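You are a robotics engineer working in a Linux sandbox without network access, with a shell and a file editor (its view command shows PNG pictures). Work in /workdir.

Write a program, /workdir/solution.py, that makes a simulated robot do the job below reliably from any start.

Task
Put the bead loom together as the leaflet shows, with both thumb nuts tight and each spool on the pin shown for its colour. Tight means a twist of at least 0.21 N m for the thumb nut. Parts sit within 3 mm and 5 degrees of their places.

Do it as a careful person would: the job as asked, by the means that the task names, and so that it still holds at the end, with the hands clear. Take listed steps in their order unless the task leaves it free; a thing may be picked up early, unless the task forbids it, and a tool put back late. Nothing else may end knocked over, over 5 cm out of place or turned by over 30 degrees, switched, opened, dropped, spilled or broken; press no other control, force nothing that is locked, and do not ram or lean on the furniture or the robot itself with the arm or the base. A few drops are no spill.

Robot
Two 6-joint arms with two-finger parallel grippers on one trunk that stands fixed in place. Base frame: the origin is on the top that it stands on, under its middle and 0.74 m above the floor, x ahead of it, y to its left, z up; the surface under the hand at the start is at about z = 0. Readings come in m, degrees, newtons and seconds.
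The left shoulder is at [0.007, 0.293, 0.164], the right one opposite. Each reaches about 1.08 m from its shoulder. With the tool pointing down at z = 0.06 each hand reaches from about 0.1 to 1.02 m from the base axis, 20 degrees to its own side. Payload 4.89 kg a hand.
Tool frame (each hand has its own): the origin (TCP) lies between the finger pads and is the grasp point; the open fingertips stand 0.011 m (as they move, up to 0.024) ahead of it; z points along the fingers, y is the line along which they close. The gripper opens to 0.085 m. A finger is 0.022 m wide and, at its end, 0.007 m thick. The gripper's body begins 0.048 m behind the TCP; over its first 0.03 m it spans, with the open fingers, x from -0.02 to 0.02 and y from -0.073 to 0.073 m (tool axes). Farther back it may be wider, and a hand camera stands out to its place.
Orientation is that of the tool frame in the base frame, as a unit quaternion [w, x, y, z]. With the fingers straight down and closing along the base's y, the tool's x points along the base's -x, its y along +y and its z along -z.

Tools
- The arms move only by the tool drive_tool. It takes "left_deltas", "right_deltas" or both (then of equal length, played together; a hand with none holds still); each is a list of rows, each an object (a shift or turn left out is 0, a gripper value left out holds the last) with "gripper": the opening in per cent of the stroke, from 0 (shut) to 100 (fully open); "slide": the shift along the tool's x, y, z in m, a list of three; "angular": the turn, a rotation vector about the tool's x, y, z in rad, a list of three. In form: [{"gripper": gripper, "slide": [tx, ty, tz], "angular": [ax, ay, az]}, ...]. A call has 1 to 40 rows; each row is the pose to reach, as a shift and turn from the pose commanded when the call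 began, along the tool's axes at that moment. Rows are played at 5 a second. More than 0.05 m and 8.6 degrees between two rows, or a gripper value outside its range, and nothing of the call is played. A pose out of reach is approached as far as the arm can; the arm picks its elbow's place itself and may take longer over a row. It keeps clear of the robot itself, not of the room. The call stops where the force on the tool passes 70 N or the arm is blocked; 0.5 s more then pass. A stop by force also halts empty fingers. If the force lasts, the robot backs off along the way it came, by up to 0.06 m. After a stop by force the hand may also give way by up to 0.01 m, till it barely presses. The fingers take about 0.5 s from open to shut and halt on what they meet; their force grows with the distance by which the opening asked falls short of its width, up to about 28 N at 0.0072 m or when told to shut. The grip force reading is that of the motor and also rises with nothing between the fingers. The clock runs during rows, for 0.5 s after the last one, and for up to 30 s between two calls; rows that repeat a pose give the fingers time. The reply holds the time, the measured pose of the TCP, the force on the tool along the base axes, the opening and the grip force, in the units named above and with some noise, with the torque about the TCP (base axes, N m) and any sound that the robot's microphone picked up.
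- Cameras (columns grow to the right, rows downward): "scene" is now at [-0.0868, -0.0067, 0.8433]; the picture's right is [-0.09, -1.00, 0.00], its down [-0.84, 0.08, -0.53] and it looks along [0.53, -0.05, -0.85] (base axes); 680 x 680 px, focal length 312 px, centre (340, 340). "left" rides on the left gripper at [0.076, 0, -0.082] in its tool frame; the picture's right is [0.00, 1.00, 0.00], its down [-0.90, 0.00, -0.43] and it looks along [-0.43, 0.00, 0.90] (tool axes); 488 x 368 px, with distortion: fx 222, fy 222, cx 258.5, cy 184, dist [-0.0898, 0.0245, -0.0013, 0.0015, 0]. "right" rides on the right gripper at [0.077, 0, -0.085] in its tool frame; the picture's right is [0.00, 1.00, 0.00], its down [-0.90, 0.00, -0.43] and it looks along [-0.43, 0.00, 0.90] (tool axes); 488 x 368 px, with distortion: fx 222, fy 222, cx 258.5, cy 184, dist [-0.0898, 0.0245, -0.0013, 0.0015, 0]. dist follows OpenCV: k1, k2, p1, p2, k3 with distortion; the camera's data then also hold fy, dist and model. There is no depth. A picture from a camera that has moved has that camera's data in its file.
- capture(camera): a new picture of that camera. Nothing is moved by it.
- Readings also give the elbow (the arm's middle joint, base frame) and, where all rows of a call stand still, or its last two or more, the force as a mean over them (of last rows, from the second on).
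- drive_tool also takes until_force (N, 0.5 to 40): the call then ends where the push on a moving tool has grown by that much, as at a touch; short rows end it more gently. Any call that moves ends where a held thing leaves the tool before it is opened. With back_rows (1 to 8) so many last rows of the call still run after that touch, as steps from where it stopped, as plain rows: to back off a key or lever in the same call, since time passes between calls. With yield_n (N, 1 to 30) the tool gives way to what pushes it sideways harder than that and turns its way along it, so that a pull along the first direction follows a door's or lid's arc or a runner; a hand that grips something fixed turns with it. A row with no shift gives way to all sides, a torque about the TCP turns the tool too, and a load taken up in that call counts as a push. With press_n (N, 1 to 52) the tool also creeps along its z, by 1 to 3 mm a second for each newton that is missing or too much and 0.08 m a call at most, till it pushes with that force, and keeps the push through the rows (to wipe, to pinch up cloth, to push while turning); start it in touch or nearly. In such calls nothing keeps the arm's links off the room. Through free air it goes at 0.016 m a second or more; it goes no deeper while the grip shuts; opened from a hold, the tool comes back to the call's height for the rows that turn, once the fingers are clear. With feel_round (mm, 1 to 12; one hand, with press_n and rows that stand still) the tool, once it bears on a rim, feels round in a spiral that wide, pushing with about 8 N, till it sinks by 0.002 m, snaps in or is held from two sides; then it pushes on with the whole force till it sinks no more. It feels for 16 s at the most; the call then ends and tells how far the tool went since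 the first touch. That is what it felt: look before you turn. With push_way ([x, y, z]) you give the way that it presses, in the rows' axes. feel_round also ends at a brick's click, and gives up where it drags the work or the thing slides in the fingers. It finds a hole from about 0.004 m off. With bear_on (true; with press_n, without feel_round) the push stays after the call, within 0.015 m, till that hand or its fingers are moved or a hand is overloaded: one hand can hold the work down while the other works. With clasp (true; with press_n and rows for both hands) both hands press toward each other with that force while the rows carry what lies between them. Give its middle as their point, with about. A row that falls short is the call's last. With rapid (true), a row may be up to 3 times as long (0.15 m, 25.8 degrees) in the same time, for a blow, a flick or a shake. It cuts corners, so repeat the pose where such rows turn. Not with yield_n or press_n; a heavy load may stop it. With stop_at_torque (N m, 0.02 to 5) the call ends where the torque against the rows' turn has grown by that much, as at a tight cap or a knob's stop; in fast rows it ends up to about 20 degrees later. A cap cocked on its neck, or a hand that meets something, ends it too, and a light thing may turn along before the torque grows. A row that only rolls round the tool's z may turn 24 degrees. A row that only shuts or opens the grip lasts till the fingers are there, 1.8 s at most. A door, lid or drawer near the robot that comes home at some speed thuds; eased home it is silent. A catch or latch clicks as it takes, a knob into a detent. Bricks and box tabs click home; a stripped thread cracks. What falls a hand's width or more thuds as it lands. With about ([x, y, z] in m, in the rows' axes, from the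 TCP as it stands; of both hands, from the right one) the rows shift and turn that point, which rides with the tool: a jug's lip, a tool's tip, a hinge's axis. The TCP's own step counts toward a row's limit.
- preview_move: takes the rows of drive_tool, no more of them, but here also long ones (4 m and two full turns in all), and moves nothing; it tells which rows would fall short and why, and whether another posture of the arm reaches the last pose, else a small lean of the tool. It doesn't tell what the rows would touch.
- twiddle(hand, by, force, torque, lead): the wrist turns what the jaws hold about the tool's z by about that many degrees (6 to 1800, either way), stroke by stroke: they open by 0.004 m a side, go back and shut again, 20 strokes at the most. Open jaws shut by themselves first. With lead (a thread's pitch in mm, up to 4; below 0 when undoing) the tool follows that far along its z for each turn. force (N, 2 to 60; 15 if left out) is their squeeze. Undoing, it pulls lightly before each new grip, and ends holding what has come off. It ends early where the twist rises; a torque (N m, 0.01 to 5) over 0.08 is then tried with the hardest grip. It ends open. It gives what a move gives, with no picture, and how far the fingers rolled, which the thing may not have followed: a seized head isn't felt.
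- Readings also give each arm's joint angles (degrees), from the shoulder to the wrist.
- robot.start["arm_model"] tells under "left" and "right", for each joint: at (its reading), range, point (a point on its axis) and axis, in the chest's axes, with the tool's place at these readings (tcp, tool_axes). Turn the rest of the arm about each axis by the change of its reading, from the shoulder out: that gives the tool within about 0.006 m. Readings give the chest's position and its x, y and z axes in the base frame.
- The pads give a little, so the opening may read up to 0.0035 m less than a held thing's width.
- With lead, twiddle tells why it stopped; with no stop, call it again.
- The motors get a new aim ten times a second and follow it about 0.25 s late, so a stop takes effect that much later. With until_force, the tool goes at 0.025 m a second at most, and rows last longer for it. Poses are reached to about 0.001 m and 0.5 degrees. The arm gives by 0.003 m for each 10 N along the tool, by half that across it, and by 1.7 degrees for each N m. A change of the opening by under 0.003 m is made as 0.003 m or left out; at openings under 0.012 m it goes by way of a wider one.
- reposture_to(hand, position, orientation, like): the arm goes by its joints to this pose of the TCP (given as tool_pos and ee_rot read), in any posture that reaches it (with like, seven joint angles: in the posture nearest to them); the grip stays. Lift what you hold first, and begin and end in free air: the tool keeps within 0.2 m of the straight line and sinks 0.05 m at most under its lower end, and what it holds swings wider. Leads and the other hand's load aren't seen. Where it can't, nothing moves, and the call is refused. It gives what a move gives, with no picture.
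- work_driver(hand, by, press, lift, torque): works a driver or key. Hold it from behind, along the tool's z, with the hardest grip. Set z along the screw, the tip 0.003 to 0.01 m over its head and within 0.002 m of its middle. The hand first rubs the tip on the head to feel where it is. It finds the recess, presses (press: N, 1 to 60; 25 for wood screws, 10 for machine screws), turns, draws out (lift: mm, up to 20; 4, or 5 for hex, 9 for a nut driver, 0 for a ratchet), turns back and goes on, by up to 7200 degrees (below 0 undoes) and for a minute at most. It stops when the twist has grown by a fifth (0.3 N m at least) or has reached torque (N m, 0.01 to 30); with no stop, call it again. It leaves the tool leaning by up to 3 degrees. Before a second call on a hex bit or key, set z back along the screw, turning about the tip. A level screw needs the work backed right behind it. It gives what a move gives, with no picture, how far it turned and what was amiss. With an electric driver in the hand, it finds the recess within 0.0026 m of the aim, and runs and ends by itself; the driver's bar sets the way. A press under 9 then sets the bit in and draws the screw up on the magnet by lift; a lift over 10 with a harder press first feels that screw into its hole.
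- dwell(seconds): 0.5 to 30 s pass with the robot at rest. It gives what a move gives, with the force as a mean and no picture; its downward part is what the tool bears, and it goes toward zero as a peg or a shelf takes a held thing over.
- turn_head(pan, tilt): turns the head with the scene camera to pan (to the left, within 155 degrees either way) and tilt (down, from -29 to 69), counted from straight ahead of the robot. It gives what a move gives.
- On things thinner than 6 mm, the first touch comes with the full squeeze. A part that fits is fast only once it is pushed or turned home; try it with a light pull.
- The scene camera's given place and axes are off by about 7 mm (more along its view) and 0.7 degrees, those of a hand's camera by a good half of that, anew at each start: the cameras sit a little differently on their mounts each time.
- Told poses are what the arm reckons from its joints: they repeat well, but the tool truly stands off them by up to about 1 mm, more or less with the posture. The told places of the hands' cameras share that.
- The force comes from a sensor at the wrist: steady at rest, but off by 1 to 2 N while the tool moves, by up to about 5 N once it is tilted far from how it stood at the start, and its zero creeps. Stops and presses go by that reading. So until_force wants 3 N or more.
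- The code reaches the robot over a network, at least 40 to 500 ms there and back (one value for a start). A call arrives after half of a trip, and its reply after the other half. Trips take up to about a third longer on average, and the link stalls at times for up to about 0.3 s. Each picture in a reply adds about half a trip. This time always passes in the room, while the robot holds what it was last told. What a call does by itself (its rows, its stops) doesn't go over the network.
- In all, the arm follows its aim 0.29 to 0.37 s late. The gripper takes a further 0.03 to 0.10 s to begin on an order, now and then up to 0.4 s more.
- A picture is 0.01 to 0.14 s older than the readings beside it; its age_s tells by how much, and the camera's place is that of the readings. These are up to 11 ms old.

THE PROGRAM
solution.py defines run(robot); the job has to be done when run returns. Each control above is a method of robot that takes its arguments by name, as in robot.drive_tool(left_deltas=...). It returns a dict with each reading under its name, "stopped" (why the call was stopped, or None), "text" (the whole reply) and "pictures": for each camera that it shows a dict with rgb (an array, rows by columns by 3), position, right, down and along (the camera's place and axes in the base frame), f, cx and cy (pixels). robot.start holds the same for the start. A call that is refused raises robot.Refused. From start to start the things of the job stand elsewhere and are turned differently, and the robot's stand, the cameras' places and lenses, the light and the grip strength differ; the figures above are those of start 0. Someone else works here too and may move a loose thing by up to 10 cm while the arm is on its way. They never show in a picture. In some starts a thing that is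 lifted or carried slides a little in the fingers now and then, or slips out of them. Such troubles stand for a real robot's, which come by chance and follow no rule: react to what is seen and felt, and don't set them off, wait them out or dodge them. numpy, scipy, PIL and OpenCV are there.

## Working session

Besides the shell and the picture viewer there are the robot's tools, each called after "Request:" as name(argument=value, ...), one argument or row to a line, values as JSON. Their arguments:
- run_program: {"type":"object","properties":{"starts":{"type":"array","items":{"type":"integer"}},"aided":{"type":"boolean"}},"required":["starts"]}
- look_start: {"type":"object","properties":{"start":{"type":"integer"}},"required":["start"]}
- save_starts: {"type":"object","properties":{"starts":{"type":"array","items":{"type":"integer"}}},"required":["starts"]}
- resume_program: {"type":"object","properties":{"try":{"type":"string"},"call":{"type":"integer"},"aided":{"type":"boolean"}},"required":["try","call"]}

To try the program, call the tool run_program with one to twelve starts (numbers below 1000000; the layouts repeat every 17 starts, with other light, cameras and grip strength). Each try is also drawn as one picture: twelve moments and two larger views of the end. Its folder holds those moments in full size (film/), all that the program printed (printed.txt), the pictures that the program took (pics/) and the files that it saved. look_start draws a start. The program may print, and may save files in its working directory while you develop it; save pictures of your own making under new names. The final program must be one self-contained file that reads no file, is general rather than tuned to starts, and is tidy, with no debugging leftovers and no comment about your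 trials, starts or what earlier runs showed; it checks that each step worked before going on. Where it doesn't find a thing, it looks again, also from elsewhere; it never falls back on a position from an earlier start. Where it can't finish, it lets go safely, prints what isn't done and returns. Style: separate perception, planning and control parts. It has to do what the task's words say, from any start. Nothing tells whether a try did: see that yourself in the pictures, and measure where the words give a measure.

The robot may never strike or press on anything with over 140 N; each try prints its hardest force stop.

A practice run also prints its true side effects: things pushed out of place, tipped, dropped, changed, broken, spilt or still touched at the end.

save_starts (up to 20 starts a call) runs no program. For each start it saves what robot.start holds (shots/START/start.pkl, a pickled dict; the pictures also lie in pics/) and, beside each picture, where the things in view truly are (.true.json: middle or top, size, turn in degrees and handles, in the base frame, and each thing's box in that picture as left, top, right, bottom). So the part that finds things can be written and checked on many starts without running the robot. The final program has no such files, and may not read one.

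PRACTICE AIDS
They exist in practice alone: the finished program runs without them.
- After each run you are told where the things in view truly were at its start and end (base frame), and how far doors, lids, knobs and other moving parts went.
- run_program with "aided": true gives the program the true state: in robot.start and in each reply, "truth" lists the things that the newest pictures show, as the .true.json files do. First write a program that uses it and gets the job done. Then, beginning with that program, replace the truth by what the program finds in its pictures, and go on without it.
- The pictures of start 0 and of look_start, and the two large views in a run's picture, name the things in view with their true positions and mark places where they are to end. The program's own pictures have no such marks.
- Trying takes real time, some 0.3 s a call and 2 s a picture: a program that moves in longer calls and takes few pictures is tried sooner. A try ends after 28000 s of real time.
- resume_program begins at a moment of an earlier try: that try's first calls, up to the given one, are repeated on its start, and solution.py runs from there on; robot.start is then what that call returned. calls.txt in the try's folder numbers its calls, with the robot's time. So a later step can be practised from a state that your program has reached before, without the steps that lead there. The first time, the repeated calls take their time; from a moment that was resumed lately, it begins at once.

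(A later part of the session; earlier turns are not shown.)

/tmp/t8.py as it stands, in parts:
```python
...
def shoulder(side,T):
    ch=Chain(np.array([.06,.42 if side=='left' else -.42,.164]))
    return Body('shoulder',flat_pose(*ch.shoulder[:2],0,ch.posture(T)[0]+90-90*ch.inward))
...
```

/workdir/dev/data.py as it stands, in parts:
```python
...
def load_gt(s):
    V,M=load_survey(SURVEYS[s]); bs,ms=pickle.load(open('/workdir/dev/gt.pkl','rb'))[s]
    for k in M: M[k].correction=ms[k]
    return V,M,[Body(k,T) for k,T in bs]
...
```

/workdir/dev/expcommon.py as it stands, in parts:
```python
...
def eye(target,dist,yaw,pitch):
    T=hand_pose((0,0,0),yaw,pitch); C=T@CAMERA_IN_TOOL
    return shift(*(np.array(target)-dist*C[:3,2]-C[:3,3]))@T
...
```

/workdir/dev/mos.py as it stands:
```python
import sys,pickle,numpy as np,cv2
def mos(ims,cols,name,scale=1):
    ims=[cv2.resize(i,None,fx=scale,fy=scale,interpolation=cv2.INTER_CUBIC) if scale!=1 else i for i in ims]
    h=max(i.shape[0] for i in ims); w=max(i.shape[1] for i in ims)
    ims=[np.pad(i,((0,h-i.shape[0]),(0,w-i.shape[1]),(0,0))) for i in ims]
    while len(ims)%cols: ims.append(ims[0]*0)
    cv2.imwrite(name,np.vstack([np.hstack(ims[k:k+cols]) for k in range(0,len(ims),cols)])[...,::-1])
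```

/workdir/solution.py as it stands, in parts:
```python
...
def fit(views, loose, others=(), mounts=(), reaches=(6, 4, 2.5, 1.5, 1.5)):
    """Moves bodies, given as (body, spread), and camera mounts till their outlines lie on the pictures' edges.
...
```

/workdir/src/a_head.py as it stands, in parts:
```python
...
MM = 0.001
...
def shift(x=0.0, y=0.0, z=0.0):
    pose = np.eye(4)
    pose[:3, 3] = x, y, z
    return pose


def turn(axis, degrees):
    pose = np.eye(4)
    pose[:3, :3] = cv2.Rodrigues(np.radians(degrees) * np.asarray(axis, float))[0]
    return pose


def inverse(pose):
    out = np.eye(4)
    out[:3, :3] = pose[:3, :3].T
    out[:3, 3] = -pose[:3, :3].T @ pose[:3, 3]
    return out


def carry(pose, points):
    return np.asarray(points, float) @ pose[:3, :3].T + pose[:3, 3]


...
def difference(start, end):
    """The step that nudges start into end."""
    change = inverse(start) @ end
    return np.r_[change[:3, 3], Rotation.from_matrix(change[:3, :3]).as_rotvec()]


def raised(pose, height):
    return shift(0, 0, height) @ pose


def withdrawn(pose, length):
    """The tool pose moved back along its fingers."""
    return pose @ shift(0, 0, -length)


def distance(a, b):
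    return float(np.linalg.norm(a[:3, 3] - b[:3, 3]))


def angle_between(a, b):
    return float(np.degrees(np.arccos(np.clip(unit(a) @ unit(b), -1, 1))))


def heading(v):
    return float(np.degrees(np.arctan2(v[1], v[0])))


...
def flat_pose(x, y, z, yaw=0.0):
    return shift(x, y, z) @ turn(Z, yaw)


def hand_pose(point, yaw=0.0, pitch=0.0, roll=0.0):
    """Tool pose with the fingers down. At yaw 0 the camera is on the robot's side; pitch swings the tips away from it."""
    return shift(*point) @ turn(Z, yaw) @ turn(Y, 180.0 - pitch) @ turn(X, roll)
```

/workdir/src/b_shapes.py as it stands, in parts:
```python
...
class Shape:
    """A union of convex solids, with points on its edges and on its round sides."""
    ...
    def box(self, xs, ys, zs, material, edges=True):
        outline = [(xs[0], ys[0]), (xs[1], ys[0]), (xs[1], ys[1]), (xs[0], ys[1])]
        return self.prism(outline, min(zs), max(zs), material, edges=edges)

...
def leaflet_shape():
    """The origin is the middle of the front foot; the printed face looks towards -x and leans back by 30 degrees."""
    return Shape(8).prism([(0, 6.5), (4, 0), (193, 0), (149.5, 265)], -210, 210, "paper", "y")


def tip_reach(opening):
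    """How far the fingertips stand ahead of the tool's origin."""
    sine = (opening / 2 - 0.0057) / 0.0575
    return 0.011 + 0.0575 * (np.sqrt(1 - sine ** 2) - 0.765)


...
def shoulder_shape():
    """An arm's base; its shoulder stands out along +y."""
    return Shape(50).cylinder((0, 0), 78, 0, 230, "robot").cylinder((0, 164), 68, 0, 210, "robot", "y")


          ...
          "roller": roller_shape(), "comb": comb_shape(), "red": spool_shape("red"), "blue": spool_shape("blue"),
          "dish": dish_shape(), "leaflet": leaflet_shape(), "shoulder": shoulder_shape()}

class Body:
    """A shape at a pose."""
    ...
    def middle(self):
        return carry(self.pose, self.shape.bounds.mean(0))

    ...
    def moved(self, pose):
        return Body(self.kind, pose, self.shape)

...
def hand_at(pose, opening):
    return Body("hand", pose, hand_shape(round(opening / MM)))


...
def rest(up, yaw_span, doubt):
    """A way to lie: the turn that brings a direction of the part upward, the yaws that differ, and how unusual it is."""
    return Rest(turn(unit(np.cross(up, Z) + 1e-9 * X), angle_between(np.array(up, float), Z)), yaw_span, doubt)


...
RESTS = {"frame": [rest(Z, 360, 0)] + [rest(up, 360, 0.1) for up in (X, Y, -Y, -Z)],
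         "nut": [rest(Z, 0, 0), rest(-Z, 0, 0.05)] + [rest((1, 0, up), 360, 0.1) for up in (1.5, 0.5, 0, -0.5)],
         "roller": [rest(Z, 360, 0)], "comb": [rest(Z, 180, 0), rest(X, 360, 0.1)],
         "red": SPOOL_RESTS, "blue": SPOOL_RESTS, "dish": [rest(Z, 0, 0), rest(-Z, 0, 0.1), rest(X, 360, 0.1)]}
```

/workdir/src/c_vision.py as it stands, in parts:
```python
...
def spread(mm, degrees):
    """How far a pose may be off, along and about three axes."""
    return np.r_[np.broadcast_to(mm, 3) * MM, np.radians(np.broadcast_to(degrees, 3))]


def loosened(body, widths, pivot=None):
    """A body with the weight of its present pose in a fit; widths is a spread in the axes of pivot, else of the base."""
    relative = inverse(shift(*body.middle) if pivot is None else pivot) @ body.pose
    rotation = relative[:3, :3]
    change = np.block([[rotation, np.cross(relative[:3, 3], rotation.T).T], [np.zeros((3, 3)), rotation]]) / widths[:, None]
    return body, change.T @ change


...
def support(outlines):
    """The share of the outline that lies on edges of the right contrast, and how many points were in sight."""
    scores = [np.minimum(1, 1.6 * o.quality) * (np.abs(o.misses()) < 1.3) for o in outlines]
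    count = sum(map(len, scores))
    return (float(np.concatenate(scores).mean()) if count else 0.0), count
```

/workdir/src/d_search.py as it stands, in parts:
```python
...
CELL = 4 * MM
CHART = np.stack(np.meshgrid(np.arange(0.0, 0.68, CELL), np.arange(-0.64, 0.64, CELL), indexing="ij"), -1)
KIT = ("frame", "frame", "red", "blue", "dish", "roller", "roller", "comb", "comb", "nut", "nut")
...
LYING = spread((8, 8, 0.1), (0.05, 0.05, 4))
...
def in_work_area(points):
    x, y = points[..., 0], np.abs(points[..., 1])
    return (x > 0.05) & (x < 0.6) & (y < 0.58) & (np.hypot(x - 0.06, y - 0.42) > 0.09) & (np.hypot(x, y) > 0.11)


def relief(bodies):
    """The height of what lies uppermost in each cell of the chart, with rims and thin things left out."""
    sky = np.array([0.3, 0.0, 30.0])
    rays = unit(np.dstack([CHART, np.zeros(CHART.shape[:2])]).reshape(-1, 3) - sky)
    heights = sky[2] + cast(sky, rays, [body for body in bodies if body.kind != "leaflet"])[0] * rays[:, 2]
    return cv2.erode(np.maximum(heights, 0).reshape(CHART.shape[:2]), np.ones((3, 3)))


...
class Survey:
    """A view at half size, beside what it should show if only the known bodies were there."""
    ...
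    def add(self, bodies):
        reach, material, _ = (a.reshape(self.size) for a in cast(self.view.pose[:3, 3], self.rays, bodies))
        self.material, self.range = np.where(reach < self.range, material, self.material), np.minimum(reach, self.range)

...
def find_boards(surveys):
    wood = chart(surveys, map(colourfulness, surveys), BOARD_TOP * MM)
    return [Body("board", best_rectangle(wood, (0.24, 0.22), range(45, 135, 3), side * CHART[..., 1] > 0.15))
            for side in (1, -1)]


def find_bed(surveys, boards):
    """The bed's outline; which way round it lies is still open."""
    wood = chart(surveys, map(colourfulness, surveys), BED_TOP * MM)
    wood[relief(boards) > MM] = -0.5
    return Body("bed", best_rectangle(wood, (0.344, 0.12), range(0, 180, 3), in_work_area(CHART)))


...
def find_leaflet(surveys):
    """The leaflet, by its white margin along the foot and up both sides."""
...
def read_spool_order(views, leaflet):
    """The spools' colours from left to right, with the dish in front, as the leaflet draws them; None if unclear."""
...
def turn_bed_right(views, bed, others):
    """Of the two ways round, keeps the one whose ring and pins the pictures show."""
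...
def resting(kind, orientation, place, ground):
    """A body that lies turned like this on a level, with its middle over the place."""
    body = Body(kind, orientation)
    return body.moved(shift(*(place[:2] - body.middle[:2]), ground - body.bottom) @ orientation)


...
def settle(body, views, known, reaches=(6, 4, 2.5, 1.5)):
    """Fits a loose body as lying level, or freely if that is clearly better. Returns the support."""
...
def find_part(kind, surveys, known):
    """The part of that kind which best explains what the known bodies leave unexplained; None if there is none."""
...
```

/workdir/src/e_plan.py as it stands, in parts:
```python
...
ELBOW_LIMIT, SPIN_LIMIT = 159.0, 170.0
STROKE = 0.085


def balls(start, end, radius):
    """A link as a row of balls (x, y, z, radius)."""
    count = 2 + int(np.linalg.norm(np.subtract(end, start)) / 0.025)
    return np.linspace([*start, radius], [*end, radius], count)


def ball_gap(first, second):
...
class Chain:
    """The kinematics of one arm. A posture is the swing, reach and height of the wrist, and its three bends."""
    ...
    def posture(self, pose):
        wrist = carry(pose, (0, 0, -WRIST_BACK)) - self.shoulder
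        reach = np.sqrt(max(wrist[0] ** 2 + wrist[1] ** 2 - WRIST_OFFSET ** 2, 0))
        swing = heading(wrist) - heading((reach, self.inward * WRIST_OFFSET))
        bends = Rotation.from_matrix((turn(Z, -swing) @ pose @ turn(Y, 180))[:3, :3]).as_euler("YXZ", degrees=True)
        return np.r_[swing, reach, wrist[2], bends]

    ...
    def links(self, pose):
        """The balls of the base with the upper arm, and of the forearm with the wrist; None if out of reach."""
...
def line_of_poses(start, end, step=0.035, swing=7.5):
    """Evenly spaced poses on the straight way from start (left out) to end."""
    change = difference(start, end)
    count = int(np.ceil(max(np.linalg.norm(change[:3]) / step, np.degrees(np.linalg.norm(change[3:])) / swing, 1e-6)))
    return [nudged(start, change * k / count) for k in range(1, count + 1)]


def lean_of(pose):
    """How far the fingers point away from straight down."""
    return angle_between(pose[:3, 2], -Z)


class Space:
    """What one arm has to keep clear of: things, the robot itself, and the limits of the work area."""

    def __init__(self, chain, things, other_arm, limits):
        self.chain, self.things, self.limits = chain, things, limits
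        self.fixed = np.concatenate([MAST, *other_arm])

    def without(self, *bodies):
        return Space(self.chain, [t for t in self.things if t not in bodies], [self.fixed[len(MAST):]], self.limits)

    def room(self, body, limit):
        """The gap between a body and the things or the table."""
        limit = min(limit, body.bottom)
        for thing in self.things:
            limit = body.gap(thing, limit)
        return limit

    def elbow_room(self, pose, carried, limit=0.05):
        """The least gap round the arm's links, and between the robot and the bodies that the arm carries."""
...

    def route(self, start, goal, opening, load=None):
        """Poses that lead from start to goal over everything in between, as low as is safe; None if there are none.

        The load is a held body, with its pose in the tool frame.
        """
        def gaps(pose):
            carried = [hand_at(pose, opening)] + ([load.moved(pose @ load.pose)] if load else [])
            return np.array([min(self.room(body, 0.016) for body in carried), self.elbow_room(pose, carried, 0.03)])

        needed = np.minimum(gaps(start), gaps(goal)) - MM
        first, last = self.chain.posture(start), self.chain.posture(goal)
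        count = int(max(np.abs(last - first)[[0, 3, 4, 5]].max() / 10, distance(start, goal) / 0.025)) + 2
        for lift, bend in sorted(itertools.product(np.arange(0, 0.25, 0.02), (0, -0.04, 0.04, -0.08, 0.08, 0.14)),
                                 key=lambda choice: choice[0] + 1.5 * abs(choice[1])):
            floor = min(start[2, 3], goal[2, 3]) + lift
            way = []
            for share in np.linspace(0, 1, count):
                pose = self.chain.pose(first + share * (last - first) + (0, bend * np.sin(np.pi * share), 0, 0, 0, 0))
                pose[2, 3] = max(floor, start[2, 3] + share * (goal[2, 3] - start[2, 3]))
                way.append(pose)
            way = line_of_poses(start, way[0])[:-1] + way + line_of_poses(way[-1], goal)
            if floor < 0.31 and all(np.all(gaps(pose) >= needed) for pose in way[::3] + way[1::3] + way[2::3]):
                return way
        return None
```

```bash
cd /workdir; cat >> src/d_search.py <<'EOF'


def glance(body, views, known, reach=3):
    """The support for a body where it is believed to be, give or take a little."""
    trial = body.moved(body.pose)
    others = [b for b in known if b is not body]
    return support(fit(views, [loosened(trial, spread((2, 2, 1), 1))], others, reaches=(2 * reach, reach, 1.5)))


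class Scene:
    """What is known to be where."""

    def __init__(self, views, mounts):
        surveys = [Survey(view, []) for view in views]
        self.boards, self.leaflet, self.parts, self.rails = find_boards(surveys), find_leaflet(surveys), [], []
        self.bed = find_bed(surveys, self.boards)
        fit(views, [loosened(b, LYING) for b in (*self.boards, self.bed)], self.visible, mounts, reaches=(12, 10, 6, 4))
        turn_bed_right(views, self.bed, self.boards)
        fit(views, [loosened(self.leaflet, spread((10, 20, 0.1), (0.05, 0.05, 3)))], self.visible, reaches=(10, 6, 4))
        outlines = fit(views, [loosened(b, LYING) for b in self.visible], (), mounts, reaches=(4, 2.5, 1.5, 1.5))
        self.sure = support([o for o in outlines if o.body is self.bed])[0] > 0.5
        self.spool_order = read_spool_order(views, self.leaflet)

    @property
    def visible(self):
        return [self.bed, *self.boards, self.leaflet, *self.parts]

    @property
    def missing(self):
        kinds = list(KIT)
        for part in self.parts:
            kinds.remove(part.kind)
        return kinds

    def search(self, views):
        """Looks for all parts whose place is unknown."""
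        surveys = [Survey(view, self.visible) for view in views] if self.missing else []
        for kind in self.missing:
            part = find_part(kind, surveys, self.visible)
            if part:
                self.parts.append(part)
                for survey in surveys:
                    survey.add([part])

    def note_rails(self):
        """A comb that stands on a board stands between two low rails, which stay when it is gone."""
        self.rails = [Body("rails", part.pose) for part in self.parts
                      if part.kind == "comb" and part.pose[2, 2] > 0.95 and part.bottom > 5 * MM]

    def revise(self, views, fixed):
        """Forgets the parts that the views show to be gone, refits the others and searches anew. Fixed parts go with the bed."""
        before = self.bed.pose
        share, count = glance(self.bed, views, self.visible)
        if count > 150 and share < 0.45:
            self.bed.pose = find_bed([Survey(view, [self.leaflet]) for view in views], self.boards).pose
            fit(views, [loosened(self.bed, LYING)], self.boards, reaches=(12, 10, 6, 4))
            turn_bed_right(views, self.bed, self.boards)
        fit(views, [loosened(self.bed, LYING)], self.visible, reaches=(4, 2.5, 1.5))
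        for part in list(self.parts):
            if part in fixed:
                part.pose = self.bed.pose @ inverse(before) @ part.pose
            share, count = glance(part, views, self.visible)
            if count > 60 and share < 0.45:
                self.parts.remove(part)
            elif count > 60:
                settle(part, views, self.visible, reaches=(5, 3, 2, 1.5))
        self.search(views)
EOF
python3 - <<'EOF'
p='/workdir/src/b_shapes.py'; s=open(p).read()
s=s.replace('''"leaflet": leaflet_shape(), "shoulder": shoulder_shape()}''','''"leaflet": leaflet_shape(), "shoulder": shoulder_shape(),
          "rails": Shape(4).box((-7, 7), (-24, 24), (0, 8), "pine")}''')
s+='''SPOOL_SYMMETRIES = [spin @ flip for spin in spins(Z, 15) for flip in spins(X, 180)]
SYMMETRIES = {"frame": spins(Z, 360), "comb": spins(Z, 180), "nut": spins(Z, 15), "dish": spins(Z, 15),
              "roller": [spin @ flip for spin in spins(Y, 15) for flip in spins(Z, 180)],
              "red": SPOOL_SYMMETRIES, "blue": SPOOL_SYMMETRIES}


def misfit(body, pose):
    """By what distance and angle a part misses a pose, leaving aside the turns under which it looks the same."""
    axes = {"frame": [X, Z], "comb": [X, Z], "roller": [Y]}.get(body.kind, [Z])
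    changes = inverse(body.pose) @ pose @ np.array(SYMMETRIES[body.kind])
    cosine = np.min([axis @ changes[:, :3, :3] @ axis for axis in axes], 0).max()
    return float(np.linalg.norm(body.middle - body.moved(pose).middle)), float(np.degrees(np.arccos(min(cosine, 1))))
'''
open(p,'w').write(s)

p='/workdir/src/e_plan.py'; s=open(p).read()
a=s.index('    def route(')
s=s[:a]+'''    def route(self, start, goal, opening, load=None):
        """Three legs of poses, up, across and down, that lead from start to goal as low as is safe; None if there are none.

        The load is a held body, with its pose in the tool frame.
        """
        headroom = 0.014 if load else 0.028

        def gaps(pose):
            carried = [hand_at(pose, opening)] + ([load.moved(pose @ load.pose)] if load else [])
            return np.array([min(self.room(body, headroom) for body in carried), self.elbow_room(pose, carried, 0.03)])

        def clear(poses, needed):
            return all(np.all(gaps(pose) >= needed - MM) for pose in poses[1::3] + poses[::3] + poses[2::3])

        at_start, at_goal = gaps(start), gaps(goal)
        bend_room = max(min(at_start[1], at_goal[1]), 0.008)
        first, last = self.chain.posture(start), self.chain.posture(goal)
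        count = int(max(np.abs(last - first)[[0, 3, 4, 5]].max() / 10, distance(start, goal) / 0.02)) + 2
        for lift, bend in sorted(itertools.product(np.arange(0, 0.25, 0.015), (0, -0.04, 0.04, -0.08, 0.08, 0.14)),
                                 key=lambda choice: choice[0] + 1.5 * abs(choice[1])):
            floor = min(start[2, 3], goal[2, 3]) + lift
            across = []
            for share in np.linspace(0, 1, count):
                pose = self.chain.pose(first + share * (last - first) + (0, bend * np.sin(np.pi * share), 0, 0, 0, 0))
                pose[2, 3] = max(floor, start[2, 3] + share * (goal[2, 3] - start[2, 3]))
                across.append(pose)
            up, down = line_of_poses(start, across[0], 0.015), line_of_poses(across[-1], goal, 0.015)
            if (floor < 0.31 and clear(across, np.array([headroom, bend_room]))
                    and clear(up, np.minimum(at_start, (1, bend_room))) and clear(down, np.minimum(at_goal, (1, bend_room)))):
                return up, across, down
        return None

    def viewpoint(self, target, span, yaw):
        """A free pose from which the camera looks at the target, from about that side; None if there is none."""
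        for change, pitch in itertools.product((0, 25, -25, 50, -50), (-8, 8)):
            pose = looking_at(target, span, yaw + change, pitch)
            hand = hand_at(pose, STROKE)
            if self.room(hand, 0.03) >= 0.03 and self.elbow_room(pose, [hand], 0.03) >= 0.03:
                return pose
        return None

    def hold(self, body, grasp, rise):
        """The hand at a grasp of the body, with room to come, to go, and to rise with it; None if it has no such room."""
        tool = body.pose @ grasp.tool
        stops = tool, withdrawn(tool, STANDOFF), raised(tool, rise)
        if any(self.chain.links(pose) is None for pose in stops):
            return None
        shut = min(self.room(hand_at(pose, grasp.width), AMPLE) for pose in (tool, raised(tool, rise / 2)))
        if shut < TIGHT:
            return None
        options = []
        for margin in (0.008, 0.005, 0.003):
            opening = min(grasp.width + 2 * margin, STROKE)
            gap = min(self.room(hand_at(withdrawn(tool, back), opening), shut) for back in (0, 0.02, STANDOFF))
            options.append((min(gap, 0.7 * margin), gap, opening))
            if gap >= shut:
                break
        _, gap, opening = max(options)
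        if gap < TIGHT:
            return None
        bend_room = min(self.elbow_room(pose, [hand_at(pose, opening)], 0.04) for pose in stops)
        if bend_room < SELF_GAP:
            return None
        cost = 5 * (1 - gap / AMPLE) ** 2 + 10 * (1 - bend_room / 0.04) ** 2 + 0.4 * (self.chain.posture(tool)[5] / SPIN_LIMIT) ** 2
        return Hold(cost + lean_cost(tool), body, tool, opening)

    def best_hold(self, body, grasp, rise, budget, shunned=()):
        """The cheapest hold, if one is within the budget, among the turns under which the body looks the same."""
        poses = body.pose @ np.array(SYMMETRIES[body.kind])
        costs, best = lean_cost(poses @ grasp.tool), None
        for index in np.argsort(costs):
            if costs[index] + 0.3 > budget:
                break
            hold = self.hold(body.moved(poses[index]), grasp, rise)
            if hold:
                cost = hold.cost + 3 * sum(np.linalg.norm(difference(pose, hold.tool) / spread(12, 25)) < 1 for pose in shunned)
                if cost < budget:
                    budget, best = cost, hold._replace(cost=cost)
        return best


def looking_at(target, span, yaw, pitch):
    pose = hand_pose((0, 0, 0), yaw, pitch)
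    return shift(*(target - carry(pose @ CAMERA_IN_TOOL, span * Z))) @ pose


def lean_cost(tools):
    lean = np.degrees(np.arccos(np.clip(-tools[..., 2, 2], -1, 1)))
    return np.where(lean < 62, (lean / 25) ** 2, np.inf)


def pinches(centre, axis, width, bites, cost=0.0):
    """The grasps that close along an axis of a part, from all round; a bite is how far the tips pass the centre."""
    across = shift(*np.multiply(centre, MM)) @ inverse(rest(axis, 0, 0).turn) @ turn(X, 90)
    return [Grasp(across @ spin @ flip @ shift(0, 0, bite * MM - tip_reach(width * MM)), width * MM, cost + 0.35 * rank)
            for spin in spins(Y, 15) for flip in spins(Z, 180) for rank, bite in enumerate(bites)]


SPOOL_GRASPS = pinches((0, 0, 0), Y, 27, (12, 5, -2))
GRASPS = {
    "frame": [grasp for side in (-1, 1) for grasp in (pinches((7, 38 * side, 54), Y, 12, (11, 4))
                                                      + pinches((30, 37 * side, 50), Y, 10, (9,), 0.9)
                                                      + pinches((24, 37 * side, 35), X, 52, (10,), 5))],
    "nut": pinches((0, 0, 11), Y, 27.6, (5, 2, -1)),
    "roller": pinches((0, 0, 0), X, 22, (6, 3)) + [grasp for end in (-1, 1) for grasp in (
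        pinches((0, 14 * end, 0), X, 22, (6, 3), 0.6) + pinches((0, 57 * end, 0), X, 23, (6, 3), 3))],
    "comb": (pinches((0, 0, 18), X, 5.6, (5, 1)) + pinches((0, -12, 18), X, 5.6, (5,), 0.6)
             + pinches((0, 12, 18), X, 5.6, (5,), 0.6) + pinches((0, 0, 15), Y, 83, (4, 0.5, -3, -6), 4)),
    "red": SPOOL_GRASPS, "blue": SPOOL_GRASPS, "dish": pinches((0, 0, 10), Y, 47.7, (0, -3, -6))}


@functools.lru_cache(maxsize=None)
def fits_hand(kind, number):
    """Whether nothing but the pads meets the part in one of its grasps."""
    grasp = GRASPS[kind][number]
    return hand_at(grasp.tool, min(grasp.width + 0.008, STROKE)).gap(Body(kind, np.eye(4)), 0.002) > 0.0008


def plan_transfer(space, part, pose, rise, shunned):
    """The best way to take the part and to set it down at the pose from that far above; None if there is none."""
    space, goal, symmetries = space.without(part), part.moved(pose), np.array(SYMMETRIES[part.kind])
    least = [[lean_cost(body.pose @ symmetries @ grasp.tool).min() for body in (part, goal)] for grasp in GRASPS[part.kind]]
    bounds = np.sum(least, 1) + [grasp.cost for grasp in GRASPS[part.kind]]
    budget, best = 25.0, None
    for number in np.argsort(bounds):
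        grasp = GRASPS[part.kind][number]
        if bounds[number] + 0.3 > budget:
            break
        if fits_hand(part.kind, number):
            take = space.best_hold(part, grasp, LIFT, budget - grasp.cost - least[number][1], shunned)
            put = take and space.best_hold(goal, grasp, rise, budget - grasp.cost - take.cost)
            if put:
                budget = grasp.cost + take.cost + put.cost
                best = Transfer(budget, grasp, take, put)
    return best


def free_spots(things, near):
    """Roomy places on the bare table, the best first."""
    taken = (relief(things) > MM) | ~in_work_area(CHART) | (np.abs(CHART[..., 1]) > 0.3)
    taken |= CHART[..., 0] > min(thing.pose[0, 3] for thing in things if thing.kind == "leaflet")
    merit = np.minimum(CELL * cv2.distanceTransform((~taken).astype(np.uint8), cv2.DIST_L2, 5), 0.065)
    merit = np.where(merit > 0.03, merit - 0.08 * np.linalg.norm(CHART - near[:2], axis=2), -np.inf)
    spots = []
    while len(spots) < 4 and np.isfinite(merit.max()):
        spots.append(CHART[np.unravel_index(np.argmax(merit), merit.shape)])
        merit[np.linalg.norm(CHART - spots[-1], axis=2) < 0.08] = -np.inf
    return spots


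def stopovers(body, things):
    """Poses in which to lay a part on the table so as to take it afresh: upright if may be, else on its side."""
    ways = RESTS[body.kind][:1] + ([rest(X, 360, 0)] if body.pose[2, 2] < -0.3 else [])
    return [resting(body.kind, turn(Z, yaw) @ way.turn, spot, 0.0)
            for way in ways for spot in free_spots(things, body.middle) for yaw in range(0, way.yaw_span or 1, 90)]
'''
s=s.replace('STROKE = 0.085\n','''STROKE = 0.085
CAMERA_IN_TOOL = shift(0.0766, 0, -0.085) @ turn(Y, -25.5) @ turn(Z, 90)
STANDOFF, LIFT, HOVER = 0.045, 0.025, 0.014
TIGHT, AMPLE, SELF_GAP = 0.0012, 0.005, 0.018

Grasp = namedtuple("Grasp", "tool width cost")
Hold = namedtuple("Hold", "cost body tool opening")
Transfer = namedtuple("Transfer", "cost grasp take put")
''')
a=s.index('def lean_of'); b=s.index('class Space'); s=s[:a]+s[b:]
open(p,'w').write(s)
EOF
cat > /tmp/t16.py <<'EOF'
exec(open('/workdir/dev/lib.py').read()); exec(open('/workdir/dev/data.py').read())
ch={1:Chain(np.array([.06,.42,.164])),-1:Chain(np.array([.06,-.42,.164]))}
for s in map(int,sys.argv[1:]):
    V,M,G=load_gt(s); bed=[g for g in G if g.kind=='bed'][0]
    for g in G:
        if g.kind in('bed','board','leaflet'): g.pose=flat_pose(*g.pose[:2,3],0,heading(g.pose[:3,0]))
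        elif g.kind=='dish': g.pose=flat_pose(*g.pose[:2,3],.009)
    G+=[Body('rails',g.pose) for g in G if g.kind=='comb']
    bs=sorted([g.pose[1,3] for g in G if g.kind=='board']); LIM=np.array([(-.15,bs[0]-.31,-1),(.58,bs[1]+.28,.66)])
    e=1 if bed.pose[1,0]>0 else -1
    out=[]
    for kind in('frame','nut','roller','comb','blue','red','dish'):
        ps=sorted([g for g in G if g.kind==kind],key=lambda g:-g.middle[1])
        for p,end in zip(ps,(e,-e)):
            F=bed.pose@flat_pose(end*.115,0,.018,90-90*end)
            pose,depth={'frame':(F,.019),'nut':(F@shift(-.03,0,.016),.003),'roller':(F@shift(.032,0,.05),.024),'comb':(F@shift(.007,0,.054),.0164),'blue':(bed.pose@shift(.038,.036,.036),.03),'red':(bed.pose@shift(-.038,.036,.036),.03),'dish':(bed.pose@shift(0,-.0245,.018),.006)}[kind]
            sg=1 if p.middle[1]>0 else -1; park=hand_pose((.36,-.38*sg,.28))
            sp=Space(ch[sg],G+[hand_at(park,.085)],ch[-sg].links(park),LIM)
            t=time.time(); tr=plan_transfer(sp,p,pose,depth+HOVER,[]); t=time.time()-t
            if tr is None: out.append('%s NONE %.1fs'%(kind,t))
            else:
                sp=sp.without(p); t1=time.time()
                r=sp.route(raised(tr.take.tool,LIFT),raised(tr.put.tool,depth+HOVER),tr.grasp.width,Body(kind,inverse(tr.grasp.tool))); t1=time.time()-t1
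                if tr.cost>1.5 or t+t1>2 or r is None: out.append('%s c%.1f g%.1f lean %.0f/%.0f op%.0f %.1fs+%.1f%s'%(kind,tr.cost,tr.grasp.cost,angle_between(tr.take.tool[:3,2],-Z),angle_between(tr.put.tool[:3,2],-Z),(tr.take.opening-tr.grasp.width)*500,t,t1,' NOROUTE' if r is None else ''))
            p.pose=pose if kind!='nut' else raised(pose,-.006)
    print(s,' | '.join(out))
EOF
export OMP_NUM_THREADS=1; (python3 /tmp/t16.py 0 1 2 3 4 5 6 7 > /tmp/o1.txt 2>&1 &  python3 /tmp/t16.py 8 9 10 11 12 14 15 16 > /tmp/o2.txt 2>&1; wait); cat /tmp/o1.txt /tmp/o2.txt
```

```text
0 roller c5.7 g3.4 lean 15/0 op8 5.0s+0.1 | blue c1.5 g0.0 lean 17/15 op8 3.8s+0.2 | red c1.7 g0.0 lean 15/15 op8 4.2s+0.4 | dish c4.7 g0.7 lean 30/30 op8 3.1s+0.5
1 blue c1.4 g0.0 lean 15/15 op8 3.8s+0.1 | red c1.4 g0.0 lean 15/15 op8 4.1s+0.3 | dish c3.9 g0.3 lean 15/15 op8 2.9s+2.8 NOROUTE
2 nut c1.3 g0.3 lean 15/15 op8 0.5s+2.1 NOROUTE | dish c1.7 g0.3 lean 15/15 op8 2.2s+0.3
3 roller c2.9 g0.9 lean 15/0 op5 1.0s+0.1 | blue c1.3 g0.0 lean 15/15 op8 3.6s+0.1 | dish c1.6 g0.3 lean 15/15 op8 1.7s+0.3
4 comb c0.8 g0.3 lean 2/0 op8 0.0s+1.0 NOROUTE | blue c8.2 g0.7 lean 45/45 op8 5.2s+1.6 NOROUTE | red c1.5 g0.3 lean 15/15 op8 5.6s+0.2 | dish c4.9 g0.7 lean 30/30 op8 2.7s+2.8 NOROUTE
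5 
6 blue c4.6 g0.3 lean 30/30 op8 2.9s+0.3 | red c1.9 g0.0 lean 16/15 op8 3.4s+0.1 | dish c4.0 g0.3 lean 15/15 op8 2.7s+2.6 NOROUTE
7 nut c1.7 g0.3 lean 16/15 op8 0.8s+0.1 | nut c1.7 g0.3 lean 16/15 op8 0.8s+4.2 NOROUTE | roller c4.8 g3.0 lean 1/0 op8 5.0s+0.2 | blue c3.7 g0.3 lean 30/30 op8 3.7s+0.5 | red c4.2 g0.3 lean 31/30 op8 4.9s+0.3 | dish NONE 2.9s
8 dish c1.7 g0.3 lean 15/15 op8 2.1s+0.2
9 blue c3.4 g0.0 lean 15/15 op8 2.9s+0.1 | dish c1.7 g0.3 lean 15/15 op8 2.1s+0.3
10 
11 roller c6.7 g3.4 lean 14/15 op8 3.6s+1.0 NOROUTE | red c1.7 g0.0 lean 15/15 op8 4.4s+0.4 | dish c3.7 g0.3 lean 15/15 op8 2.4s+2.7 NOROUTE
12 nut c9.1 g0.7 lean 12/60 op8 0.7s+0.1 | red c1.6 g0.0 lean 16/15 op8 3.0s+4.3 NOROUTE | dish c5.2 g0.7 lean 30/30 op8 1.7s+1.4 NOROUTE
14 red c1.7 g0.0 lean 15/15 op8 3.2s+0.1 | dish c4.8 g0.7 lean 30/30 op8 2.4s+0.3
15 nut c1.4 g0.3 lean 15/15 op8 0.6s+2.7 NOROUTE | nut c2.5 g0.0 lean 16/15 op8 0.9s+2.9 NOROUTE | blue c8.6 g0.7 lean 30/60 op8 4.7s+0.1 | red c1.5 g0.0 lean 14/15 op8 2.6s+0.1 | dish c2.3 g0.3 lean 15/15 op8 1.5s+2.4 NOROUTE
16 red c1.1 g0.0 lean 14/15 op8 2.7s+0.3 | dish c2.6 g0.3 lean 15/15 op8 1.5s+2.7 NOROUTE
```

```bash
cd /workdir; cat > /tmp/t17.py <<'EOF'
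src=open('/tmp/t16.py').read()
src=src.replace("                if tr.cost>1.5","""                if r is None:
                    st=raised(tr.take.tool,LIFT); ld=Body(kind,inverse(tr.grasp.tool))
                    def gaps(pose):
                        c=[hand_at(pose,tr.grasp.width),ld.moved(pose@ld.pose)]; return '%.0f/%.0f'%(1000*min(sp.room(b,.03) for b in c),1000*sp.elbow_room(pose,c,.05))
                    print(s,kind,'rho %.3f'%np.linalg.norm(st[:2,3]-ch[sg].shoulder[:2]),ch[sg].posture(st),[gaps(raised(st,h)) for h in np.arange(0,.1,.015)],[gaps(raised(tr.put.tool,depth+HOVER+h)) for h in np.arange(0,.07,.015)],ch[sg].posture(tr.put.tool))
                if tr.cost>1.5""").replace("print(s,' | '.join(out))","")
exec(src)
EOF
export OMP_NUM_THREADS=1; (python3 /tmp/t17.py 1 2 4 > /tmp/o1.txt 2>&1 &  python3 /tmp/t17.py 11 12 15 > /tmp/o2.txt 2>&1; wait); cat /tmp/o1.txt /tmp/o2.txt | tr -d "'"
```

```text
1 dish rho 0.175 [ -30.9011    0.1943    0.1375   10.5624  -10.7117 -135.092 ] [25/21, 30/17, 30/17, 30/17, 30/22, 30/18, 30/20] [14/50, 19/50, 21/50, 29/50, 30/50] [43.237   0.3284  0.1215 -8.8551 12.1561 53.5044]
2 nut rho 0.227 [27.3693  0.2451  0.1353 14.9925 -0.3598  2.6678] [23/35, 26/31, 30/28, 30/27, 30/41, 30/48, 30/50] [14/50, 14/50, 14/50, 19/50, 24/50] [-43.9518   0.429    0.1359   6.1904  13.6899 -65.3779]
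4 comb rho 0.235 [ 48.4196   0.1886   0.1535  -1.7906   1.0575 131.6239] [17/36, 30/36, 30/37, 30/37, 30/33, 30/29, 30/26] [14/50, 29/50, 30/50, 30/50, 30/50] [-38.6618   0.2104   0.1914  -0.       0.      53.1471]
4 blue rho 0.150 [ 40.8617   0.2914   0.0788  41.838   18.2364 161.3352] [26/33, 30/30, 30/28, 30/32, 30/23, 30/21, 30/10] [15/50, 30/50, 30/50, 30/50, 30/50] [ -39.2864    0.4317    0.0615   42.4635  -16.5607 -162.7005]
4 dish rho 0.168 [  21.0233    0.2517    0.1135   24.1721  -18.3307 -144.9807] [25/36, 30/29, 30/32, 30/29, 30/31, 30/30, 30/28] [14/50, 22/50, 27/50, 29/50, 30/50] [42.8841  0.4373  0.0975  0.9243 29.9871 91.8488]
11 roller rho 0.210 [  0.2723   0.2324   0.1381  11.528    7.966  145.7545] [25/26, 30/26, 30/26, 30/22, 30/11, 30/6, 30/6] [6/50, 21/50, 30/50, 30/50, 30/50] [-52.952    0.2805   0.1583  -9.9044  11.3219  48.3501]
11 dish rho 0.176 [ -30.747     0.195     0.1375   10.591   -10.6835 -135.2461] [25/22, 30/18, 30/17, 30/18, 30/23, 30/19, 30/20] [14/50, 19/50, 21/50, 29/50, 30/50] [ 41.8803   0.3201   0.1215 -10.8193  10.4522  43.5094]
12 red rho 0.192 [  -6.8846    0.2182    0.1341   11.8904  -10.0251 -144.288 ] [23/40, 30/40, 30/37, 30/33, 30/29, 30/39, 30/39] [15/50, 30/50, 30/50, 30/50, 30/50] [33.4788  0.3271  0.1173 -1.5285 14.9237 84.0844]
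12 dish rho 0.158 [ -22.2382    0.2424    0.1135   24.6856  -17.6117 -146.6447] [25/32, 30/25, 30/27, 30/27, 30/21, 30/24, 30/19] [14/50, 19/50, 25/50, 29/50, 30/50] [ 38.2917   0.2931   0.0975 -28.5607   9.5943  17.0244]
15 nut rho 0.222 [-5.4004  0.2452  0.1356 14.3747  2.6468 -9.2199] [24/34, 30/30, 30/26, 30/24, 30/39, 30/43, 30/50] [14/50, 14/50, 14/50, 19/50, 24/50] [-55.2663   0.5287   0.1359   4.08    14.4467 -74.0438]
15 nut rho 0.180 [   5.3683    0.2059    0.1323   12.2626  -10.4584 -141.5558] [16/28, 20/24, 25/21, 30/22, 30/24, 30/30, 30/32] [8/50, 14/50, 14/50, 17/50, 24/50] [ 18.345    0.2182   0.133    4.4355  14.3436 107.386 ]
15 dish rho 0.183 [ -58.771     0.1999    0.1375   14.5875   -3.5322 -166.6812] [25/31, 30/28, 30/24, 30/20, 30/28, 30/36, 30/36] [14/50, 19/50, 21/50, 29/50, 30/50] [ 40.9065   0.2715   0.1215 -14.8129   2.3885   8.9556]
```

```bash
cd /workdir; python3 - <<'EOF'
p='/workdir/src/e_plan.py'; s=open(p).read()
a=s.index('        at_start, at_goal = gaps(start)'); b=s.index('    def viewpoint')
s=s[:a]+'''        at_start, at_goal = gaps(start), gaps(goal)
        bend_room = np.clip(min(at_start[1], at_goal[1]), 0.008, SELF_GAP + 0.003)
        first, last = self.chain.posture(start), self.chain.posture(goal)
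        shares = np.linspace(0, 1, int(max(np.abs(last - first)[[0, 3, 4, 5]].max() / 10, distance(start, goal) / 0.02)) + 2)
        cramped = [np.linalg.norm((pose[:3, 3] - self.chain.shoulder)[:2]) < 0.25 for pose in (start, goal)]
        choices = itertools.product(np.arange(0, 0.25, 0.015), (0, -0.04, 0.04, -0.08, 0.08, 0.14), (0, 0.03, 0.06)[:1 + 2 * any(cramped)])
        for lift, bend, outward in sorted(choices, key=lambda choice: np.abs(choice) @ (1, 1.5, 0.5)):
            floor = min(start[2, 3], goal[2, 3]) + lift
            if floor > 0.31:
                continue
            postures = first + shares[:, None] * (last - first)
            postures[:, 1] += bend * np.sin(np.pi * shares) + outward * np.interp(shares, (0, 1), cramped)
            across = [self.chain.pose(posture) for posture in postures]
            for pose, share in zip(across, shares):
                pose[2, 3] = max(floor, start[2, 3] + share * (goal[2, 3] - start[2, 3]))
            up, down = line_of_poses(start, across[0], 0.015), line_of_poses(across[-1], goal, 0.015)
            if (clear(across, np.array([headroom, bend_room])) and clear(up, np.minimum(at_start, (1, bend_room)))
                    and clear(down, np.minimum(at_goal, (1, bend_room)))):
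                return up, across, down
        return None

'''+s[b:]
s=s.replace("[hand_at(pose, opening)], 0.04) for pose in stops)","[hand_at(pose, opening)], 0.034) for pose in stops)").replace("10 * (1 - bend_room / 0.04) ** 2","12 * (1 - bend_room / 0.034) ** 2")
open(p,'w').write(s)
EOF
export OMP_NUM_THREADS=1; (python3 /tmp/t16.py 0 1 2 3 4 5 6 7 > /tmp/o1.txt 2>&1 &  python3 /tmp/t16.py 8 9 10 11 12 14 15 16 > /tmp/o2.txt 2>&1; wait); cat /tmp/o1.txt /tmp/o2.txt | tr '|' '\n' | grep "NO\|^[0-9]\|c[3-9]"
```

```text
0 roller c5.7 g3.4 lean 15/0 op8 5.6s+0.2 
 dish c4.7 g0.7 lean 30/30 op8 3.1s+0.6
1 blue c1.4 g0.0 lean 15/15 op8 3.8s+0.1 
 dish c3.4 g0.3 lean 15/15 op8 1.9s+0.7
2 dish c1.5 g0.3 lean 15/15 op8 1.7s+0.2
3 roller c2.9 g0.9 lean 15/0 op5 1.1s+0.3 
4 blue c7.9 g0.7 lean 45/45 op8 5.2s+0.2 
 dish c4.8 g0.7 lean 30/30 op8 2.9s+0.7
5 
6 blue c4.1 g0.3 lean 30/30 op8 3.1s+0.4 
 dish c3.5 g0.3 lean 15/15 op8 2.1s+0.6
7 roller c4.8 g3.0 lean 1/0 op8 5.4s+0.2 
 blue c3.6 g0.3 lean 30/30 op8 3.9s+0.3 
 red c3.8 g0.3 lean 31/30 op8 4.4s+0.4 
 dish NONE 3.0s
8 dish c1.5 g0.3 lean 15/15 op8 1.7s+0.5
9 blue c2.8 g0.0 lean 15/15 op8 2.8s+0.1 
10 
11 roller c6.3 g0.3 lean 29/30 op8 3.3s+0.4 
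 dish c3.2 g0.3 lean 15/15 op8 1.5s+0.7
12 nut c9.1 g0.7 lean 12/60 op8 0.8s+0.2 
 dish c4.8 g0.7 lean 30/30 op8 1.9s+0.7
14 red c1.5 g0.0 lean 15/15 op8 4.3s+0.2 
 dish c4.8 g0.7 lean 30/30 op8 2.6s+0.6
15 nut c2.0 g0.0 lean 16/15 op8 1.0s+0.4 
 blue c8.1 g0.7 lean 30/60 op8 4.2s+0.2 
16 red c1.1 g0.0 lean 14/15 op8 2.2s+0.4 
```

```bash
cd /workdir; cat > /tmp/t17.py <<'EOF'
src=open('/tmp/t16.py').read()
src=src.replace("            if tr is None: out","""            if tr is None:
                s2=sp.without(p)
                for n,g in enumerate(GRASPS[kind]):
                    if fits_hand(kind,n):
                        a=s2.best_hold(p,g,LIFT,40); b=s2.best_hold(p.moved(pose),g,depth+HOVER,40)
                        if a or b: print(n,'lean %.0f'%angle_between(g.tool[:3,2],-Z),'%.2f'%g.tool[2,0],g.cost,a and round(a.cost,1),b and round(b.cost,1))
            if tr is None: out""")
exec(src)
EOF
python3 /tmp/t17.py 7
```

```text
52 lean 60 0.87 0.35 7.7 None
53 lean 60 0.87 0.7 6.3 None
54 lean 45 -0.71 0.0 6.8 None
55 lean 45 -0.71 0.35 4.7 None
56 lean 45 -0.71 0.7 4.1 None
62 lean 30 -0.50 0.7 None 2.2
65 lean 30 0.50 0.7 None 2.2
66 lean 15 -0.26 0.0 None 3.2
67 lean 15 -0.26 0.35 None 0.7
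68 lean 15 -0.26 0.7 None 0.6
69 lean 15 0.26 0.0 None 3.2
70 lean 15 0.26 0.35 None 0.8
71 lean 15 0.26 0.7 None 0.4
72 lean 0 -0.00 0.0 None 0.3
73 lean 0 -0.00 0.35 None 0.3
74 lean 0 -0.00 0.7 None 0.3
75 lean 0 0.00 0.0 None 0.2
76 lean 0 0.00 0.35 None 0.0
77 lean 0 0.00 0.7 None 0.0
78 lean 15 0.26 0.0 None 3.2
79 lean 15 0.26 0.35 None 0.8
80 lean 15 0.26 0.7 None 0.6
81 lean 15 -0.26 0.0 None 3.2
82 lean 15 -0.26 0.35 None 0.7
83 lean 15 -0.26 0.7 None 0.4
86 lean 30 0.50 0.7 None 2.2
89 lean 30 -0.50 0.7 None 2.2
93 lean 45 -0.71 0.0 6.8 None
94 lean 45 -0.71 0.35 4.7 None
95 lean 45 -0.71 0.7 4.1 None
97 lean 60 0.87 0.35 7.7 None
98 lean 60 0.87 0.7 6.3 None
7 roller c4.8 g3.0 lean 1/0 op8 5.7s+0.2 | blue c3.6 g0.3 lean 30/30 op8 3.8s+0.3 | red c3.8 g0.3 lean 31/30 op8 4.4s+0.4 | dish NONE 3.0s
```

```bash
cd /workdir; df -h . | tail -1; du -sh runs; ls runs/009_start16 runs/009_start16/pics | head -40; head -5 runs/009_start16/calls.txt; grep -n -i "turn\|nut" runs/007*/printed.txt | tail -8 | cut -c1-600
```

```text
/dev/vda        252G  1.8G   80G   3% /
286M	runs
runs/009_start16:
calls.txt
film
film.png
log.pkl
pics
prev.pkl
printed.txt
solution.py

runs/009_start16/pics:
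000_left.json
000_left.png
000_right.json
000_right.png
000_scene.json
000_scene.png
006_left.json
006_left.png
008_left.json
008_left.png
010_left.json
010_left.png
013_left.json
013_left.png
015_left.json
015_left.png
017_left.json
017_left.png
021_right.json
021_right.png
023_right.json
023_right.png
026_right.json
026_right.png
028_right.json
028_right.png
030_right.json
030_right.png
1 1.8 s drive_tool
2 3.3 s drive_tool
3 4.7 s drive_tool
4 6.1 s drive_tool
5 6.1 s capture
5:turn left [211.8  56.8  58.4] yaw -1.3 err [ 0.2 -0.3 -1. ] [ 0.    0.   -0.07] F [-0.3 -0.5  0.2] T [0.04, -0.13, -0.2] op 27.2 32.7 stopped in row 25 (left hand): the torque grew by the amount asked; the commanded pose is  
9:left joints allow a turn about the tool's z of: [220.0, -120.0]
14:    [('loom bed', [0.223, -0.027, 0.024], -82.0, 0), ('end frame', [0.206, 0.088, 0.053], 99.0, 0), ('thumb nut', [0.211, 0.057, 0.036], -135.0, 0)]
15:[{'name': 'loom bed', 'centre': [0.223, -0.027, 0.024], 'size': [0.344, 0.12, 0.048], 'yaw': -82.0, 'tilt': 0, 'foot_top_z': [0.0, 0.048]}, {'name': 'end frame', 'centre': [0.206, 0.088, 0.053], 'size': [0.1, 0.088, 0.07], 'yaw': 99.0, 'tilt': 0, 'foot_top_z': [0.018, 0.088]}, {'name': 'warp roller', 'centre': [0.335, 0.314, 0.021], 'size': [0.024, 0.114, 0.024], 'yaw': -90.0, 'tilt': 5, 'foot_top_z': [0.008, 0.034]}, {'name': 'spring comb', 'centre': [0.335, 0.38, 0.025], 'size': [0.006, 0.083, 0.031], 'yaw': -90.0, 'tilt': 0, 'foot_top_z': [0.009, 0.04]}, {'name': 'thread spool', 'centre'
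```

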